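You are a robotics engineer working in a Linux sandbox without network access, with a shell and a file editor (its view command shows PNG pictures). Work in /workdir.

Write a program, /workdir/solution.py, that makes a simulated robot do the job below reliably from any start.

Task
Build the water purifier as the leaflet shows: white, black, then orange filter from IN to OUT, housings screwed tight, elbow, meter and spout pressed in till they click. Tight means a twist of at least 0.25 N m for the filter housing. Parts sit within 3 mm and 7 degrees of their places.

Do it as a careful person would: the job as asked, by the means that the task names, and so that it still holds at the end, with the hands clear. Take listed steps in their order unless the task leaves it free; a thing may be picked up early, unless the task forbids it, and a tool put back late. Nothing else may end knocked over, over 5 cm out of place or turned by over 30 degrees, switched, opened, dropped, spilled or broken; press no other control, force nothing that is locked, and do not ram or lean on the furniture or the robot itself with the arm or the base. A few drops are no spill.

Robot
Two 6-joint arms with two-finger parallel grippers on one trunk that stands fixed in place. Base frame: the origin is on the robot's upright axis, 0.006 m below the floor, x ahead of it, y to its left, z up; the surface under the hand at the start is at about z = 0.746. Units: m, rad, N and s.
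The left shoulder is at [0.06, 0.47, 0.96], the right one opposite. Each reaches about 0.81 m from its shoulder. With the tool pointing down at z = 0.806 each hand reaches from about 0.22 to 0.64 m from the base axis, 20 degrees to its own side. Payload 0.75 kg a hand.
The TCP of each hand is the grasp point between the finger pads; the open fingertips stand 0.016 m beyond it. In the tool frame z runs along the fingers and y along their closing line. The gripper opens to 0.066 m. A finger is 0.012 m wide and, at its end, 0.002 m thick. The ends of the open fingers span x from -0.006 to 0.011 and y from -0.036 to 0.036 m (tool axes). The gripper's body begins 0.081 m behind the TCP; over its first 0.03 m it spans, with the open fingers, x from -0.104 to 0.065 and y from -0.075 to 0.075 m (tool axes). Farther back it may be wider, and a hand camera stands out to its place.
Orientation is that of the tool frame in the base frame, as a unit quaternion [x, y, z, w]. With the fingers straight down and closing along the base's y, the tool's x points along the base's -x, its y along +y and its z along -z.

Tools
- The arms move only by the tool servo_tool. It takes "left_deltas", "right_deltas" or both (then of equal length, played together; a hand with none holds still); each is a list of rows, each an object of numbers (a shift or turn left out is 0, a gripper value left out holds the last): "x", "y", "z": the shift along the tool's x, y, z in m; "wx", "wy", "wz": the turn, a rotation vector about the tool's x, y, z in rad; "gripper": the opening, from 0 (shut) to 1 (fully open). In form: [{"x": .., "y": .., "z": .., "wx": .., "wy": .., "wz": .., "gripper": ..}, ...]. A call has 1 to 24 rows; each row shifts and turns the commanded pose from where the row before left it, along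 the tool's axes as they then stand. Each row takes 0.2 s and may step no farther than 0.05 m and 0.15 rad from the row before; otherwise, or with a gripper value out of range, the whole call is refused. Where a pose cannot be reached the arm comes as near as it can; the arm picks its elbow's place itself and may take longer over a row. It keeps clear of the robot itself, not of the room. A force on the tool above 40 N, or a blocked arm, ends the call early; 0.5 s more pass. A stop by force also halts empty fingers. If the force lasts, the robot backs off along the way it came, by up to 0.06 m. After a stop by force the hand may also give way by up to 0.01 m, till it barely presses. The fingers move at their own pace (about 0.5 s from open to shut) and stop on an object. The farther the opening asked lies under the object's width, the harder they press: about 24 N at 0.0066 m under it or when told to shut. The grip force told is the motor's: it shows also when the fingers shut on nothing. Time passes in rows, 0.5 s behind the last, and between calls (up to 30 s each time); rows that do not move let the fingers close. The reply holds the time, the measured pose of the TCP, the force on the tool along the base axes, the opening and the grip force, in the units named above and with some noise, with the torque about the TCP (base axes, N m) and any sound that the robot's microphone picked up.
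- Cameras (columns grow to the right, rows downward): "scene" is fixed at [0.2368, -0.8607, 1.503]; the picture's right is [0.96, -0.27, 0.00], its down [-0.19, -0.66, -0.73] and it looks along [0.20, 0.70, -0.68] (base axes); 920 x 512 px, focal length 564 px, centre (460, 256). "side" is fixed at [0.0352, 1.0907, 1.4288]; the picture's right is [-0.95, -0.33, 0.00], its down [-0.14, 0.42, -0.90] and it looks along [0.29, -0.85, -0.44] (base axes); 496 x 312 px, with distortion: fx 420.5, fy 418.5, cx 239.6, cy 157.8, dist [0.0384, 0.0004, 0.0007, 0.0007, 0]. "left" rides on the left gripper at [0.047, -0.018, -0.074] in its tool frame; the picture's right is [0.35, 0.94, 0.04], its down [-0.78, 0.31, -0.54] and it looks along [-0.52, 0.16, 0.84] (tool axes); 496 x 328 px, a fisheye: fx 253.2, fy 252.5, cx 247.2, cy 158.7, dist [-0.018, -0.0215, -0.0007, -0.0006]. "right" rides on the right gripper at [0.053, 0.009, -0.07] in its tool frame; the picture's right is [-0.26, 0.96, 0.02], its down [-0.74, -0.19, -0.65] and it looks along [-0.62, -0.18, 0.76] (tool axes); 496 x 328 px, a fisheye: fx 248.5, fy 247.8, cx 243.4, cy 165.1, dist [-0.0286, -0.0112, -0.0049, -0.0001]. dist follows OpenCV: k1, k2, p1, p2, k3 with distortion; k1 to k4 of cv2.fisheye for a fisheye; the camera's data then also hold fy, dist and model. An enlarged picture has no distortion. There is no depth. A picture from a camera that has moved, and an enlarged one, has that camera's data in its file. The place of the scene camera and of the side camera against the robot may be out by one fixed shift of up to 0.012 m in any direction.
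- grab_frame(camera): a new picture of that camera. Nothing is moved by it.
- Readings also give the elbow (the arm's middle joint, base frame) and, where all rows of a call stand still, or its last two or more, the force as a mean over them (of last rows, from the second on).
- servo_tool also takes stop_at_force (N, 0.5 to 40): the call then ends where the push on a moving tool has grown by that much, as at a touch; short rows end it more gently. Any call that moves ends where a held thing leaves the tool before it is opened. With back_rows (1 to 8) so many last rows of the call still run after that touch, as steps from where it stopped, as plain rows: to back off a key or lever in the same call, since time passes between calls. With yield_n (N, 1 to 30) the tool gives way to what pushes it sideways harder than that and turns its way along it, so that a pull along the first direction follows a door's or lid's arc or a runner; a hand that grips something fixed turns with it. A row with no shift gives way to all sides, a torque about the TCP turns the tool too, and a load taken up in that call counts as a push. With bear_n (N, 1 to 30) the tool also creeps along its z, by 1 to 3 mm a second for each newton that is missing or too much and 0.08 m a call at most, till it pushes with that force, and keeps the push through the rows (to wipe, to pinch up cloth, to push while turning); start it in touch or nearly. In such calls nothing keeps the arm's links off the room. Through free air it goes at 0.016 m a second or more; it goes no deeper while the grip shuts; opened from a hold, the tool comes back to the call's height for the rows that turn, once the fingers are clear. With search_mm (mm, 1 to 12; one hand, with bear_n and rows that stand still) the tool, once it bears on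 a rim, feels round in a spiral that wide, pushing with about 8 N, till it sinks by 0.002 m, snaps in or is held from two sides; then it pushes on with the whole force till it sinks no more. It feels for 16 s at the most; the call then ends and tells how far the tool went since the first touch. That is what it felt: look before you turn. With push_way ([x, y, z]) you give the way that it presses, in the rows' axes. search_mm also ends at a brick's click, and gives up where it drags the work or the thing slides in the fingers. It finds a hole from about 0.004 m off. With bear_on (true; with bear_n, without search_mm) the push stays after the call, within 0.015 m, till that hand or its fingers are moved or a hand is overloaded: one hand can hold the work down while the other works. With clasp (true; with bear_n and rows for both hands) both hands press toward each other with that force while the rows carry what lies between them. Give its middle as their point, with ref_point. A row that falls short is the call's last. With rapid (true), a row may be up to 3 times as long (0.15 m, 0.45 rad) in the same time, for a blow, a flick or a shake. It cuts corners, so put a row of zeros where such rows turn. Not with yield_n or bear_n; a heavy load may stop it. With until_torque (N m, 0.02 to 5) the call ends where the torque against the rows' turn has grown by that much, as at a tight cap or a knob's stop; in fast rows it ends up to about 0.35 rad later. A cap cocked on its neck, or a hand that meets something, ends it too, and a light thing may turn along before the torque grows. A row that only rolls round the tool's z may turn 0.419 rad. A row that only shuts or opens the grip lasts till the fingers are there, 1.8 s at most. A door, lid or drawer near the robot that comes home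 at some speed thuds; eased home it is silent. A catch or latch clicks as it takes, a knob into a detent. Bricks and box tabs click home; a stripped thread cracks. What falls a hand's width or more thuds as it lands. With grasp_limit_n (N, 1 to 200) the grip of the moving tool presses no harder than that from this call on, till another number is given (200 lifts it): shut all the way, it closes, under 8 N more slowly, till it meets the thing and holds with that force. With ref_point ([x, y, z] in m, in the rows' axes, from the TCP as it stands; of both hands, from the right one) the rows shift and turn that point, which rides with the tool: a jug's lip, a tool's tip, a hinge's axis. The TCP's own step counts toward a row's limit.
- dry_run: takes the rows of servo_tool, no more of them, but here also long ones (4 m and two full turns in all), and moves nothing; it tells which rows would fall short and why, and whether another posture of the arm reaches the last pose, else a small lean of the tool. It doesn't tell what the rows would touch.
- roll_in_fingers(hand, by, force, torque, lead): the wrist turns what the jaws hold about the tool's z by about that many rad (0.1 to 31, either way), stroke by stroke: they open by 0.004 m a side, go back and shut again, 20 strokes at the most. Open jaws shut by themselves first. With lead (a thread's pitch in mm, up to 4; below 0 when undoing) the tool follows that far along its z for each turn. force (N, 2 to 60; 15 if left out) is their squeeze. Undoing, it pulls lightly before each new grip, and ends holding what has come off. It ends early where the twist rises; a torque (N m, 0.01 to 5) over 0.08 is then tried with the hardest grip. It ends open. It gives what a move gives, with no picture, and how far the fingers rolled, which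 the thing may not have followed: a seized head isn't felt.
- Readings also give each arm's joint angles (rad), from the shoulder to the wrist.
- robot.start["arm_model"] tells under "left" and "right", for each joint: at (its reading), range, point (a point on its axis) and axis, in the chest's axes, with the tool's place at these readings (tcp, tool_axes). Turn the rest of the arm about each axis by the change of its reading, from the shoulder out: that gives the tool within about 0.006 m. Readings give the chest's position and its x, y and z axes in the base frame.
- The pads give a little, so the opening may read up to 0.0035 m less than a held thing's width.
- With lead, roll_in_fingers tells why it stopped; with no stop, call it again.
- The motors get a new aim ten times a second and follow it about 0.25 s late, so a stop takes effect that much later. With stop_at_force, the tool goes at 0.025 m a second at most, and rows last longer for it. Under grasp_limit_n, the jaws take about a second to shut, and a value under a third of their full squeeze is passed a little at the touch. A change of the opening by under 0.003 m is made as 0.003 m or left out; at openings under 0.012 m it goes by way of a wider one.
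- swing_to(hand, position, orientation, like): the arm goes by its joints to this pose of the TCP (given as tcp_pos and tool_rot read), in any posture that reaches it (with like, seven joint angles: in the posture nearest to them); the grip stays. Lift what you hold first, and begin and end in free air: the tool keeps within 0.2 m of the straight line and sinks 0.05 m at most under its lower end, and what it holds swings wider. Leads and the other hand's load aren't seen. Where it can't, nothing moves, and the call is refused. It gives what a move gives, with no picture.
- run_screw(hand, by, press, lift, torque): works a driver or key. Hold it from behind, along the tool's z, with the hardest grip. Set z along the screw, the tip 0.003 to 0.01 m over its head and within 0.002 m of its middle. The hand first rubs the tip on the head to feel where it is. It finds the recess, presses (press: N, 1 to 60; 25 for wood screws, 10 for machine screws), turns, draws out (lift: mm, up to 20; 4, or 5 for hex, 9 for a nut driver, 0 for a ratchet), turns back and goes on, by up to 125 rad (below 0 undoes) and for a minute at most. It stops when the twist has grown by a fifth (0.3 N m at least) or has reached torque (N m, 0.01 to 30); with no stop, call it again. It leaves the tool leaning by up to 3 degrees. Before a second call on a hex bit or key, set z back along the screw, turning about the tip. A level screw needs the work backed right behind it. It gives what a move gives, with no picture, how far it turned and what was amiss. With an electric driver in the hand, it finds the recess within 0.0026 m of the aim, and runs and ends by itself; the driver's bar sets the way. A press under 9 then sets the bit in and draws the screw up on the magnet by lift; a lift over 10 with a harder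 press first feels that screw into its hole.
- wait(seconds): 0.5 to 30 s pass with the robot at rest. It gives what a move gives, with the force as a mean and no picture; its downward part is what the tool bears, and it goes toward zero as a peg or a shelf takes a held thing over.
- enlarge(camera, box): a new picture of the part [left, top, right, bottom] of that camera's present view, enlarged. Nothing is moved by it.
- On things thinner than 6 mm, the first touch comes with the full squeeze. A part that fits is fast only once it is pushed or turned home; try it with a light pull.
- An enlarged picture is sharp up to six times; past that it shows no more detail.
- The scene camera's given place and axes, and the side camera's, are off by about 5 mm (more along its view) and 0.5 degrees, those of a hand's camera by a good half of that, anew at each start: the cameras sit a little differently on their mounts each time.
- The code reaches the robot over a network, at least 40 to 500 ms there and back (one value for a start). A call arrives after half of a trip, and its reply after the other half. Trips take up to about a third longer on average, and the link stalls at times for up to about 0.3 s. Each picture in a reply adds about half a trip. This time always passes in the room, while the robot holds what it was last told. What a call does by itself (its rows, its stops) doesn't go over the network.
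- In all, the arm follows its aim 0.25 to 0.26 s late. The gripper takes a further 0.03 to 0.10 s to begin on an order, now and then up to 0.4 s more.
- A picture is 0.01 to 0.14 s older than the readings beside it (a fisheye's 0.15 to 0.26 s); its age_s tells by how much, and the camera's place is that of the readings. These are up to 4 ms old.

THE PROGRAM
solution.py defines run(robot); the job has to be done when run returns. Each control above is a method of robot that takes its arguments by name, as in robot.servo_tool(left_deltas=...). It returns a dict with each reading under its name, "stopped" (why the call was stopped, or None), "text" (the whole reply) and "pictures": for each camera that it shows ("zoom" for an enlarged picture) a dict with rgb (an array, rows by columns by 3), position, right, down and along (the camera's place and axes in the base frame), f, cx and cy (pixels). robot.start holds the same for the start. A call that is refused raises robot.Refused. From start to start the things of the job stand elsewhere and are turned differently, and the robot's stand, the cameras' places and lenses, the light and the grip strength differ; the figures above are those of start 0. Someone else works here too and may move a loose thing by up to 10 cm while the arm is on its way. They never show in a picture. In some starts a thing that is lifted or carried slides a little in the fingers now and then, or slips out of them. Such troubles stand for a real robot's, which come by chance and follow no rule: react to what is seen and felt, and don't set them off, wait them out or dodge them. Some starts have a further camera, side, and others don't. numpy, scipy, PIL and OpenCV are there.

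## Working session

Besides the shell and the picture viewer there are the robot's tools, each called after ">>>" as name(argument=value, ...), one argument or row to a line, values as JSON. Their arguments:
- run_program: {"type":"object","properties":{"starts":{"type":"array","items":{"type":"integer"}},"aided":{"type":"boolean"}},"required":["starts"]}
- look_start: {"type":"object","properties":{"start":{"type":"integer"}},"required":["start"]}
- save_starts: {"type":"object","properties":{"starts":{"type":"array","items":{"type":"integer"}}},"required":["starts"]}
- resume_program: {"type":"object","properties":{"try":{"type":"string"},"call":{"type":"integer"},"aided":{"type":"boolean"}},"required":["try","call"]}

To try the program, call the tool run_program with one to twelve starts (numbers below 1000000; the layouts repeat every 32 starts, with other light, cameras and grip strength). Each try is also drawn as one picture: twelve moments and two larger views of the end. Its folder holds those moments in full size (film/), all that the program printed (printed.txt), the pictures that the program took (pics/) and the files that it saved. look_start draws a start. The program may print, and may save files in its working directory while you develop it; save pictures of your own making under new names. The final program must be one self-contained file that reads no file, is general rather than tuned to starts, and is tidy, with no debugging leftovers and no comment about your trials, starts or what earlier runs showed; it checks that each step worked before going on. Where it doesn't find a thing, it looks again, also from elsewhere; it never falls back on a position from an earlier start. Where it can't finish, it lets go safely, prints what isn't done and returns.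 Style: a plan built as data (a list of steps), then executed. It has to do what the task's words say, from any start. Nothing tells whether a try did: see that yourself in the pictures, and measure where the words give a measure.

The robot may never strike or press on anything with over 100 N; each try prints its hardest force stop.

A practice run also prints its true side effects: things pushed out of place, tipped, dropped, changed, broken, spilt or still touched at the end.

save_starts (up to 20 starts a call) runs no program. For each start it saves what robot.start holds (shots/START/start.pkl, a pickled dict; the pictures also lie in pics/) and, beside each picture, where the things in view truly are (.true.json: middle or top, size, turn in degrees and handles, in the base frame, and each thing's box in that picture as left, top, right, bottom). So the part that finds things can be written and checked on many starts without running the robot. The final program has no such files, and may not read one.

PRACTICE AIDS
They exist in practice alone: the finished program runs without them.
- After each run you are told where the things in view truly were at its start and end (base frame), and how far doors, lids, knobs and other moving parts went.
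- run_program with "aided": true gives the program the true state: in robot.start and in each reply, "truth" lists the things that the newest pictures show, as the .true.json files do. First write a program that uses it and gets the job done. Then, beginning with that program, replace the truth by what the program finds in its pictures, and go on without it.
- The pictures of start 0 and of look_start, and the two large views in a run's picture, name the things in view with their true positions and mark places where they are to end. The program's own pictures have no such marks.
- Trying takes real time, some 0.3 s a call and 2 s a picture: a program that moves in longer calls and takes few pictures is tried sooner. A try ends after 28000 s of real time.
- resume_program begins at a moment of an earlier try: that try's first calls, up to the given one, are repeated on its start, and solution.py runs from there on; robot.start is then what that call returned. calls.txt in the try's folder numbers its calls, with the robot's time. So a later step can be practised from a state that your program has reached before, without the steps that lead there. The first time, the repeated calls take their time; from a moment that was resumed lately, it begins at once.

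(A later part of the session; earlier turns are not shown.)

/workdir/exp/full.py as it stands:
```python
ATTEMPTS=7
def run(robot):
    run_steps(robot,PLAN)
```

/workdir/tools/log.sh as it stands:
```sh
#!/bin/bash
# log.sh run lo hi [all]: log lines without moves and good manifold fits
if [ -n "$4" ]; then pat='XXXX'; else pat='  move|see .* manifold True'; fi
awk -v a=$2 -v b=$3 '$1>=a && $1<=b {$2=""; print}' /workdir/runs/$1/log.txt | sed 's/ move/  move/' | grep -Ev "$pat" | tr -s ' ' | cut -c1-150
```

View /workdir/v/a.png

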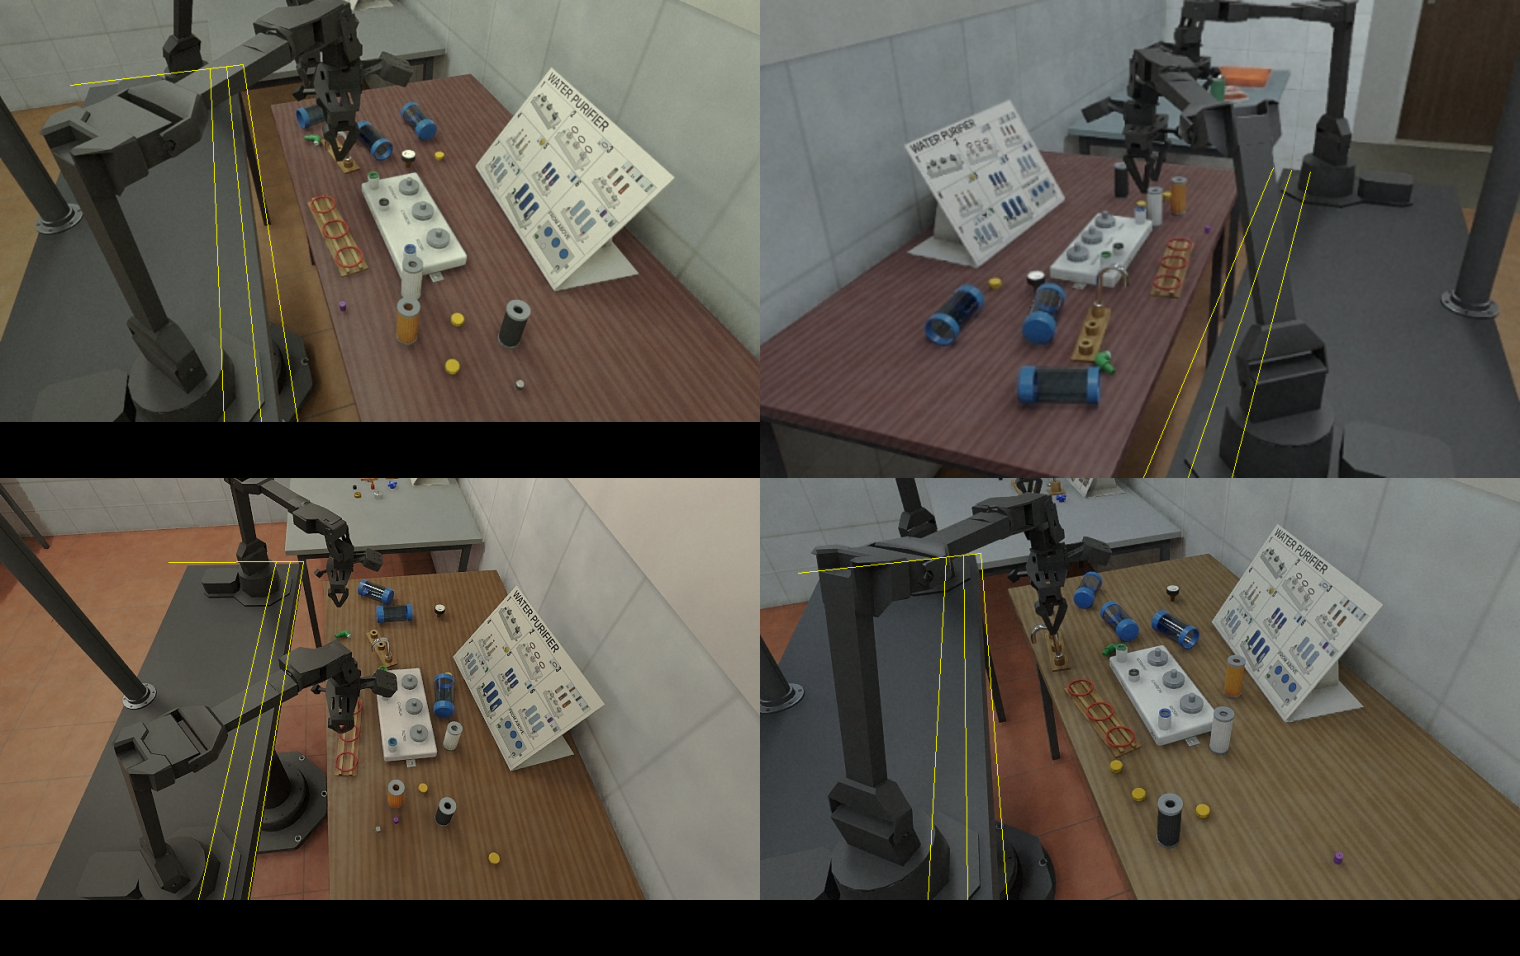

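```bash
cd /workdir && tools/log.sh 021_start0 566 586 all | cut -c1-140 | grep -v 'move.*op 66'; echo; tools/log.sh 021_start4 190 212 all | grep -v see | cut -c1-140; echo;  tools/log.sh 021_start4 420 432 | cut -c1-140; echo; tools/log.sh 021_start6 856 867 | cut -c1-140; echo; tools/log.sh 021_start5 378 395 | cut -c1-140
```

```text
566 move left 3 err [-1.7 1. -1.5 0.2 -0. 0.3] F [-8.7 13.7 -1.7] T [-0.01, -0.02, -0.01] op 58.3
566 at [ -1.3 91.3 126.6 -0. -0.3 -19.7]
567 move left 1 err [-0.6 0.3 0.4 0.1 -0. -0.1] F [-10.1 14.6 -1.2] T [0.09, 0.07, 0.17] op 58.3
567 at [ -0.2 90.3 125.4 -0. -0.1 -20.1]
568 move left 1 err [-0.1 -0.1 3.3 -0.3 -0.2 0.1] F [-6.3 7.2 1.5] T [0.09, 0.14, 0.26] op 58.3
568 at [ 0.6 89. 125.3 -0.2 0.3 -19.9]
569 move left 7 err [-0.2 0.2 -0.5 0.1 -0.1 -0.2] F [ 1.6 -3.1 2.5] T [0.09, 0.05, 0.3] op 58.3
569 at [ -0. 90.3 27.5 -0.1 -0.1 -20.3]
571 see left housing True e0.89 c0.79 s0.95 [ 0. -0. -0.1 0.2 0.1 -0.1]
572 see scene manifold True e0.86 c0.99 s0.23 [ 0. 0. 0. 0.1 -0.1 0. ]
572 see scene housing True e0.92 c0.92 s0.58 [-0.2 0.1 -0.1 -0.2 0.1 -0.1]
573 see side manifold True e0.93 c0.87 s0.44 [ 0.1 0. -0.2 0. -0. -0. ]
573 see side housing True e0.79 c0.99 s0.57 [ 0.3 -0.3 -0.4 -0.1 -0. 0.1]
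573 INHAND housing [ 0.1 -0. -0.1 0. -0. 0.1]
574 move left 1 err [ 0.3 0.5 0.5 -0.5 -0.1 0.2] F [-5.8 10. 2.1] T [-0.17, 0.15, -0.2] op 58.3
574 at [ 0.5 89.6 24.5 -0. 0.5 -19.8]
575 move left 1 err [-0.1 0.6 -0.1 0.2 -0.3 0.2] F [-6.2 9.9 2.4] T [-0.15, 0.14, -0.24] op 58.3
575 at [ 0.7 90.9 20.9 -0.3 -0.1 -19.8]
576 move left 1 err [ 0.2 -0.5 2. -0.5 -0.1 -0.1] F [-5.1 6.7 2.3] T [0.05, 0.06, 0.24] op 58.3
576 at [ 0.4 88.6 20.1 -0.1 0.5 -20.1]
577 move left 1 err [ 1.2 -0.2 3.8 -0.5 -0.4 -0.1] F [-0.3 -0.3 2.5] T [0.04, 0.05, 0.3] op 58.3 push 0
577 at [ 2. 88.7 19.9 -0.4 0.5 -20.1]
578 STOPPED stopped in row 2 (left hand): the force on the tool passed its limit at 40 N (the readings are from after the stop); the command
578 move left 1 err [-1.1 0.4 -6.2 -0.3 0.4 -0. ] F [ 4. -3.8 -1.2] T [0.11, 0.0, 0.31] op 58.3 push 6
578 at [ -3. 90.7 11.7 0.4 0.3 -20. ]
579 move left 1 err [ 3.2 -1.4 -1.2 0.6 -0.1 0.3] F [-20.4 23.3 10.8] T [0.05, 0.19, -0.14] op 57.6 push 0
579 at [ 3.5 89.7 10.5 -0.2 -0.6 -19.7]
582 see left housing True e0.89 c0.92 s0.66 [-0.1 -0.6 -0.2 0.1 0.1 -0.1]
583 see scene manifold True e0.83 c0.98 s0.24 [ 0. 0.1 0. 0. -0. 0. ]
583 see scene housing True e0.87 c0.97 s0.68 [-0.1 0. 0.1 -0.3 -0. -0. ]
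584 see side manifold True e0.93 c0.86 s0.44 [ 0. -0. -0. 0. 0. -0.]
584 see side housing True e0.90 c0.98 s0.98 [-0. 0.3 -0.8 -0.5 -0.1 0.1]
584 SEEN housing True [ -0.2 89.9 10.8 0.1 0.1 -20.1]

190 INHAND white filter [ 0.1 -0.1 1. 0. 0.2 0.1]
190 LEG white filter 2.0 0.0s right held tilt 20>20 w37 from [ 497.2 -625.4 815.7] to [ 0. 90. 16.] yaw -170 True
192 move right 42 err [-2. 2.5 2.5 -0. -0. 0.3] F [0.3 1.6 1.9] T [-0.14, 0.25, -0.03] op 36.0
193 move right 1 err [ 0.4 -0.4 0.4 0.3 -0.1 -0.1] F [1. 1.9 3.1] T [-0.16, 0.22, -0.01] op 36.0
193 at [ 0.5 90. 44.4 -0.1 -0.3 -170.1]
197 INHAND white filter [-0.5 0. 0.6 -2.2 -3.2 0. ]
198 move right 2 err [-0.2 -0.3 -0.5 0.1 -0. -0.1] F [-8.2 -7.6 -0.9] T [0.06, -0.17, 0.03] op 36.0
198 at [ -0.2 90. 39.5 -0. -0.1 -170.1]
199 move right 1 err [ 0.4 -0.8 -0.1 -0.2 -0.1 -0.1] F [ -9.3 -10.4 -0.8] T [-0.1, 0.25, -0.05] op 36.0
199 at [ 0.4 88.8 36.9 -0. 0.2 -170.1]
200 move right 1 err [ 1.4 0.4 1.6 0.2 -0.3 0. ] F [5.3 5.5 8.1] T [-0.37, 0.29, -0.04] op 36.0
200 at [ 2. 90.5 35.7 -0.4 -0.2 -170. ]
201 move right 1 err [ 1.7 0.4 3.9 0.3 -0.4 -0. ] F [ 7.4 8. 10. ] T [-0.41, 0.25, 0.0] op 36.0 push 0
201 at [ 2.5 90.7 35.7 -0.5 -0.3 -170. ]
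202 move right 1 err [ 1.4 -0.4 1.8 0.2 -0.1 -0.2] F [ 9.7 10.4 5. ] T [0.17, -0.44, 0.07] op 36.0 push 6
202 at [ -0. 89.3 35.4 -0.1 -0.2 -170.2]
203 move right 1 err [ 0.2 -0.7 1.6 -0. -0.3 -0.1] F [ 5.6 6.4 19.4] T [-0.28, 0.04, -0.02] op 35.8 push 12
203 at [ -0.9 88.8 35. -0.3 0.1 -170.1]
204 move right 1 err [-0.7 -1.2 0.3 0.1 0.1 -0.1] F [-9.5 -9.1 0.9] T [-0.03, -0.08, 0.0] op 35.8 push 0
204 at [ -1. 89.1 35.4 0.1 -0.1 -170.1]
204 TROUBLE the white filter did not go down into its place
204 LEG white filter 2.0 0.0s right held tilt 17>17 w37 from [481.4 -41.4 851.1] to [ 0. 90. 16.] yaw -110 True
205 move right 3 err [-0.3 -1.3 -3.9 -0.2 0.4 -0.1] F [ 2.3 2.8 -4.8] T [0.16, -0.25, -0.02] op 35.8
205 at [ -2. 87.6 65.4 0.5 -0. -170.2]
206 INHAND white filter [-0.5 0.1 0.6 2.2 2.2 -0. ]
209 move right 57 err [ 0.3 -0.8 1.6 0.2 0.1 -0.1] F [1.5 0.9 3. ] T [-0.11, 0.25, 0.06] op 35.8
210 move right 1 err [ 0.4 -0.7 0.2 0.1 0.1 -0.3] F [1. 1. 3.1] T [-0.15, 0.2, 0.04] op 35.8
210 at [ 0.3 89.4 44.2 0.1 -0.1 -110.3]

422 CLOSED housing op 58.2 of 58.6 [-0.3 0.6 -0.2 0.1 0. -0.3]
424 see left housing True e0.97 c0.66 s1.00 [-0.3 -1.3 -0.6 0.1 0.1 -0.4]
424 INHAND housing [ 0.3 -0.1 1.1 0.4 -0.2 -0. ]
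424 LEG housing 2.8 0.0s left held tilt 30>60 w59 from [362.9 382. 803.5] to [ 0. 0. 11.] yaw -40 True
427 at [ 2.7 2. 128.3 -0. -0.4 -40. ]
429 see left housing False e0.41 c0.42 s0.99 [ 0.9 -4. 8.8 -3.8 -0.8 0.1]
430 see scene housing False e0.42 c0.77 s0.81 [ 9.7 1.4 -0.2 -0.5 3. -2.5]
431 see side housing True e0.61 c0.72 s0.83 [18.8 0.2 -8.7 -3.5 2.1 -9.9]
431 INHAND housing [ 0.8 0.1 1.2 0.2 10. -0.2]
431 TROUBLE the housing slid in the fingers
431 LEG housing 4.0 0.5s left held tilt 60>50 w59 from [ 500.7 -133.5 957.5] to [280.9 14.7 0. ] yaw 0 False

856 STEP 20 click the spout into OUT
856 LEG spout 2.7 0.1s right tilt 31>30 w12 from [329.2 102.7 796.2] to [ -78. -125. 21.] yaw 180 True
859 see right spout True e0.78 c0.70 s0.98 [-1.3 0.1 -1.7 -0.6 0.6 -4.6]
862 see right spout True e0.83 c0.70 s0.96 [ 0.4 1.7 1.2 -0.7 0.1 0.2]
866 TROUBLE the fingers missed the spout
866 CLOSED spout op 17.4 of 11.8 [-0. -0.2 0.2 0.2 0.1 0. ]

378 see left housing True e0.72 c0.95 s1.00 [-1.1 -2.2 -0.6 0.3 0.1 -0.3]
380 see left housing True e0.62 c0.93 s0.91 [ 1.1 -2.7 0. 0.4 0.1 0.1]
384 CLOSED housing op 57.2 of 58.6 [ 0.3 -0.9 0.4 0.1 0. -0.1]
385 STOPPED stopped in row 4 (left hand): the held thing left the tool; the commanded pose is now the measured one
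385 TROUBLE the housing slipped out of the fingers
391 search left housing 1/1 0.7s
391 LOCATED housing True [409.3 369.3 815.3] [407.2 375.6 773.8] [-1. -0.2 -0. ]
391 LEG housing 2.5 0.1s left tilt 30>60 w59 from [596. 41.4 773.8] to [ 0. 0. 11.] yaw -30 True
394 see left housing True e0.70 c0.98 s1.00 [ 1. -2.1 -0.3 -0.2 -0. -0.3]
```

```bash
cd /workdir && wc -l src/*.py tools/* exp/full.py && cat src/f_arm.py
```

```text
   125 src/a_geometry.py
   177 src/b_shape.py
   220 src/c_models.py
   249 src/d_view.py
   199 src/e_world.py
   159 src/f_arm.py
   344 src/g_cell.py
   106 src/h_plan.py
   269 src/h_reach.py
   153 src/i_move.py
   329 src/j_work.py
    72 src/k_run.py
    13 tools/armfit.py
    94 tools/ba.py
     5 tools/build.sh
     3 tools/calls.py
   141 tools/dev.py
     4 tools/ed.py
    13 tools/fits.py
    21 tools/lib.py
     4 tools/log.sh
    25 tools/models0.py
    75 tools/models1.py
     7 tools/mont.py
    17 tools/off.py
    27 tools/plan_test_old.py
   126 tools/replay.py
     3 exp/full.py
  2980 total

# -------------------------------------------------------------------------------------------------------- arms

FULL_OPENING = 66 * MM
SLACK = spreads(0.4, 0.15)
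FRICTION = np.array([2, 12.5, 8, 2.5, 4, 2.5]) * 1e-3
STIFFNESS = np.array([200.0, 285, 270, 75, 56, 9])
JITTER = spreads(0.6, 0.16)
ROW_KEYS = ("x", "y", "z", "wx", "wy", "wz")
# Balls that cover the gripper's body: x, y, z and radius in the tool's frame, in mm.
BODY = np.array([(x, y, -97, 18) for x in (-19, 19) for y in (-30, 0, 30)]
                + [(x, y, -96, 17) for x in (-10, 10) for y in (-60, 60)]
                + [(0, 0, -130, 32), (0, 0, -165, 32), (0, 0, -200, 38), (-42, 0, -122, 18)]
                + [(x, y, z, 17) for x, z in ((-66, -108), (-88, -98), (-78, -126), (-97, -114)) for y in (-9, 9)])


def sag(side, q):
    """By how much the motors' aims must lie off a posture to bear the arm's weight."""
    tool, axes, points = links(side, q)
    middle = tool[..., None, :3, 3] - 0.1 * tool[..., None, :3, 2]
    lags = (axes * cross(middle - points, Z)).sum(-1) * (0, 0.026, 0.024, 0.11, 0.06, 0)
    lags[..., 1] += 0.04 * (axes[..., 1, :] * cross(points[..., 2, :] - points[..., 1, :], Z)).sum(-1)
    return lags


def finger_balls(opening):
    """Balls that cover both fingers: mere points on the blades, larger ones behind."""
    balls = [(-9, 17, -60, 13), (9, 17, -60, 13)]
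    for back in (0, 4, 9, 15, 22, 31, 40, 48, 56):
        near, far, thick = 8.45 + 0.2 * back, -1.55 - 0.365 * back, 1.4 + 0.45 * back
        balls += [(x, y, 16.3 - back, 0) for x, share in ((near, 1), ((near + far) / 2, 0.8), (far, 0.6))
                  for y in (0.1 * back, share * thick)]
    balls = np.array(balls) * MM + (0, opening / 2, 0, 0)
    return np.vstack([balls, balls * (1, -1, 1, 1)])


def arm_shape(side, q):
    """The bulk of an arm without its fingers, in the base frame."""
    shape, (tool, _, points) = Shape(), links(side, q)
    shape.rod(points[1] / MM - 200 * Z, points[1] / MM, 60)
    for a, b in zip(points[1:4], [*points[2:4], apply(tool, -0.1 * Z)]):
        shape.rod(a / MM, b / MM, 36)
    for box in (((-30, 30), (-75, 75), (-112, -81)), ((-105, -30), (-24, 24), (-135, -88)),
                ((-20, 20), (-55, 55), (-81, -40)), ((20, 68), (-22, 22), (-95, -68))):
        shape.hull(apply(tool, np.array(list(itertools.product(*box))) * MM) / MM)
    return shape


def step_size(a, b):
    """The size of the steps between frames, in rows at full pace."""
    cosine = ((a[..., :3, :3] * b[..., :3, :3]).sum((-1, -2)) - 1) / 2
    return np.maximum(np.linalg.norm(a[..., :3, 3] - b[..., :3, 3], axis=-1) / 0.048,
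                      np.arccos(np.clip(cosine, -1, 1)) / 0.145)


class Drive:
    """Learns how far an arm's joints trail their aims, and aims so that they arrive."""

    def __init__(self, side, q):
        self.side = side
        self.command = tool_at(side, q + sag(side, q))
        self.bias, self.friction, self.way = np.zeros(6), FRICTION.copy(), np.zeros(6)
        self.covariance = np.diag(np.square(np.r_[np.full(6, 3e-3), 0.25 * FRICTION, np.zeros(6)]))
        self.lose_command(q)

    def lose_command(self, q):
        """The commanded pose is known only roughly, as at the start or after a stop."""
        self.command, self.way = tool_at(self.side, q + sag(self.side, q)), np.zeros(6)
        to_origin = lever(-self.command[:3, 3])
        self.covariance[12:, 12:] += to_origin @ spreads(6, 1) @ to_origin.T

    def rows(self, q, path, push):
        """The rows that take the joints from q through the postures, with a downward push of the tool."""
        rows = []
        for before, goal in zip([q] + list(path), path):
            self.way = np.where(np.abs(goal - before) > 0.7e-3, np.sign(goal - before), self.way)
            aim = goal + sag(self.side, goal) + self.bias + self.friction * self.way
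            target = tool_at(self.side, aim - joint_rates(self.side, goal)[2] * push / STIFFNESS)
            twist, count = twist_between(self.command, target), int(step_size(self.command, target)) + 1
            for _ in range(count):
                local = both(self.command[:3, :3].T) @ twist / count
                rows.append(dict(zip(ROW_KEYS, local.round(6).tolist())))
                self.command = nudged(self.command, twist / count)
        return rows

    def learn(self, before, q):
        """Takes in where the joints came to rest after a move, unless the tool is so high that it rests on something."""
        travel = min(0.03 + np.abs(q - before).sum(), 1)
        self.covariance[:6, :6] += np.diag(np.square(1e-3 * np.array([1, 3, 2.5, 2, 2, 1.5]))) * travel
        rates = joint_rates(self.side, q)
        miss = twist_between(tool_at(self.side, q + sag(self.side, q) + self.bias + self.friction * self.way),
                             self.command)
        slopes = np.c_[rates, rates * self.way, -lever(self.command[:3, 3])]
        noise = JITTER + rates @ np.diag(np.square(self.friction * (1.12 - np.abs(self.way)))) @ rates.T
        spread = slopes @ self.covariance @ slopes.T + noise
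        if -miss[2] > 2.5 * MM + 4 * np.sqrt(spread[2, 2]):
            return False
        gain = np.linalg.solve(spread, slopes @ self.covariance).T
        step = gain @ miss
        self.covariance -= gain @ slopes @ self.covariance
        self.bias += step[:6]
        self.friction = np.clip(self.friction + step[6:12], 0.3 * FRICTION, 2.5 * FRICTION)
        self.command = nudged(self.command, step[12:], np.zeros(3))
        return True


class Arm:
    """One arm. Its postures are the true joint angles, as far as they are known. Its way out is the opening and the
    shift that free its fingers; it shuns the frames of the hand at which something went wrong."""

    def __init__(self, estimate, side, start):
        self.side, self.load, self.opening = side, None, FULL_OPENING
        self.way_out, self.shunned, self.tries_with_load = None, [], 0
        self.joints = Joints(estimate, side)
        self.wrist = Frame(estimate, self.joints, pose(), SLACK)
        self.hand = Frame(estimate, self.wrist, pose(), spreads(0.5, 0.2))
        tool = self.tool_in(start)
        self.joints.read = posture(side, tool)
        self.mount = inverse(tool) @ picture_pose(start["pictures"][side])
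        self.camera = Frame(estimate, self.wrist, self.mount, spreads(3.5, 0.4))
        self.drive = Drive(side, self.joints.read)
        lens = self.mount[:3, 3] - 0.009 * self.mount[:3, 2]
        self.body = np.vstack([BODY * MM, np.r_[lens, 0.016], np.r_[lens * (0.65, 1, 1.15), 0.012]])

    @property
    def q(self):
        return self.joints.angles

    def tool_in(self, reply):
        return pose(reply[f"{self.side}_tcp_pos"], Rotation.from_quat(reply[f"{self.side}_tool_rot"]).as_matrix())

    def read(self, tool):
        """Takes in a reading of the tool's pose; what was learnt of the arm's slack holds only nearby."""
        q = posture(self.side, tool)
        kept = np.exp(-np.abs(q - self.joints.read).sum() / 0.8)
        self.joints.read = q
        self.wrist.local = nudged(pose(), kept * twist_between(pose(), self.wrist.local))
        self.wrist.fade(kept)
        self.wrist.loosen((1 - kept ** 2) * SLACK)

    def posture(self, hand):
        return posture(self.side, hand @ inverse(self.wrist.local @ self.hand.local))

    def hand_at(self, q):
        return tool_at(self.side, q) @ self.wrist.local @ self.hand.local

    def balls(self, q, opening, load=None):
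        """The middles of balls that cover the forearm, the gripper and points of a load, and their radii."""
        tool, _, points = links(self.side, q)
        local = np.vstack([finger_balls(opening), self.body] + ([] if load is None else [np.c_[load, 0 * load[:, 0]]]))
        middles = local[:, :3] @ np.swapaxes(tool[..., :3, :3], -1, -2) + tool[..., None, :3, 3]
        shares = np.linspace(0.15, 1, 6)[:, None]
        forearm = points[..., None, 3, :] * (1 - shares) + points[..., None, 2, :] * shares
        return np.concatenate([middles, forearm], -2), np.r_[local[:, 3], np.full(len(shares), 0.036)]

    def screens(self, own_view):
        """The shapes with which the arm hides things, and their poses."""
        fingers = (fingers_shape(round(self.opening / MM)), self.hand.pose)
        return [fingers] if own_view else [fingers, (arm_shape(self.side, self.q), pose())]
```

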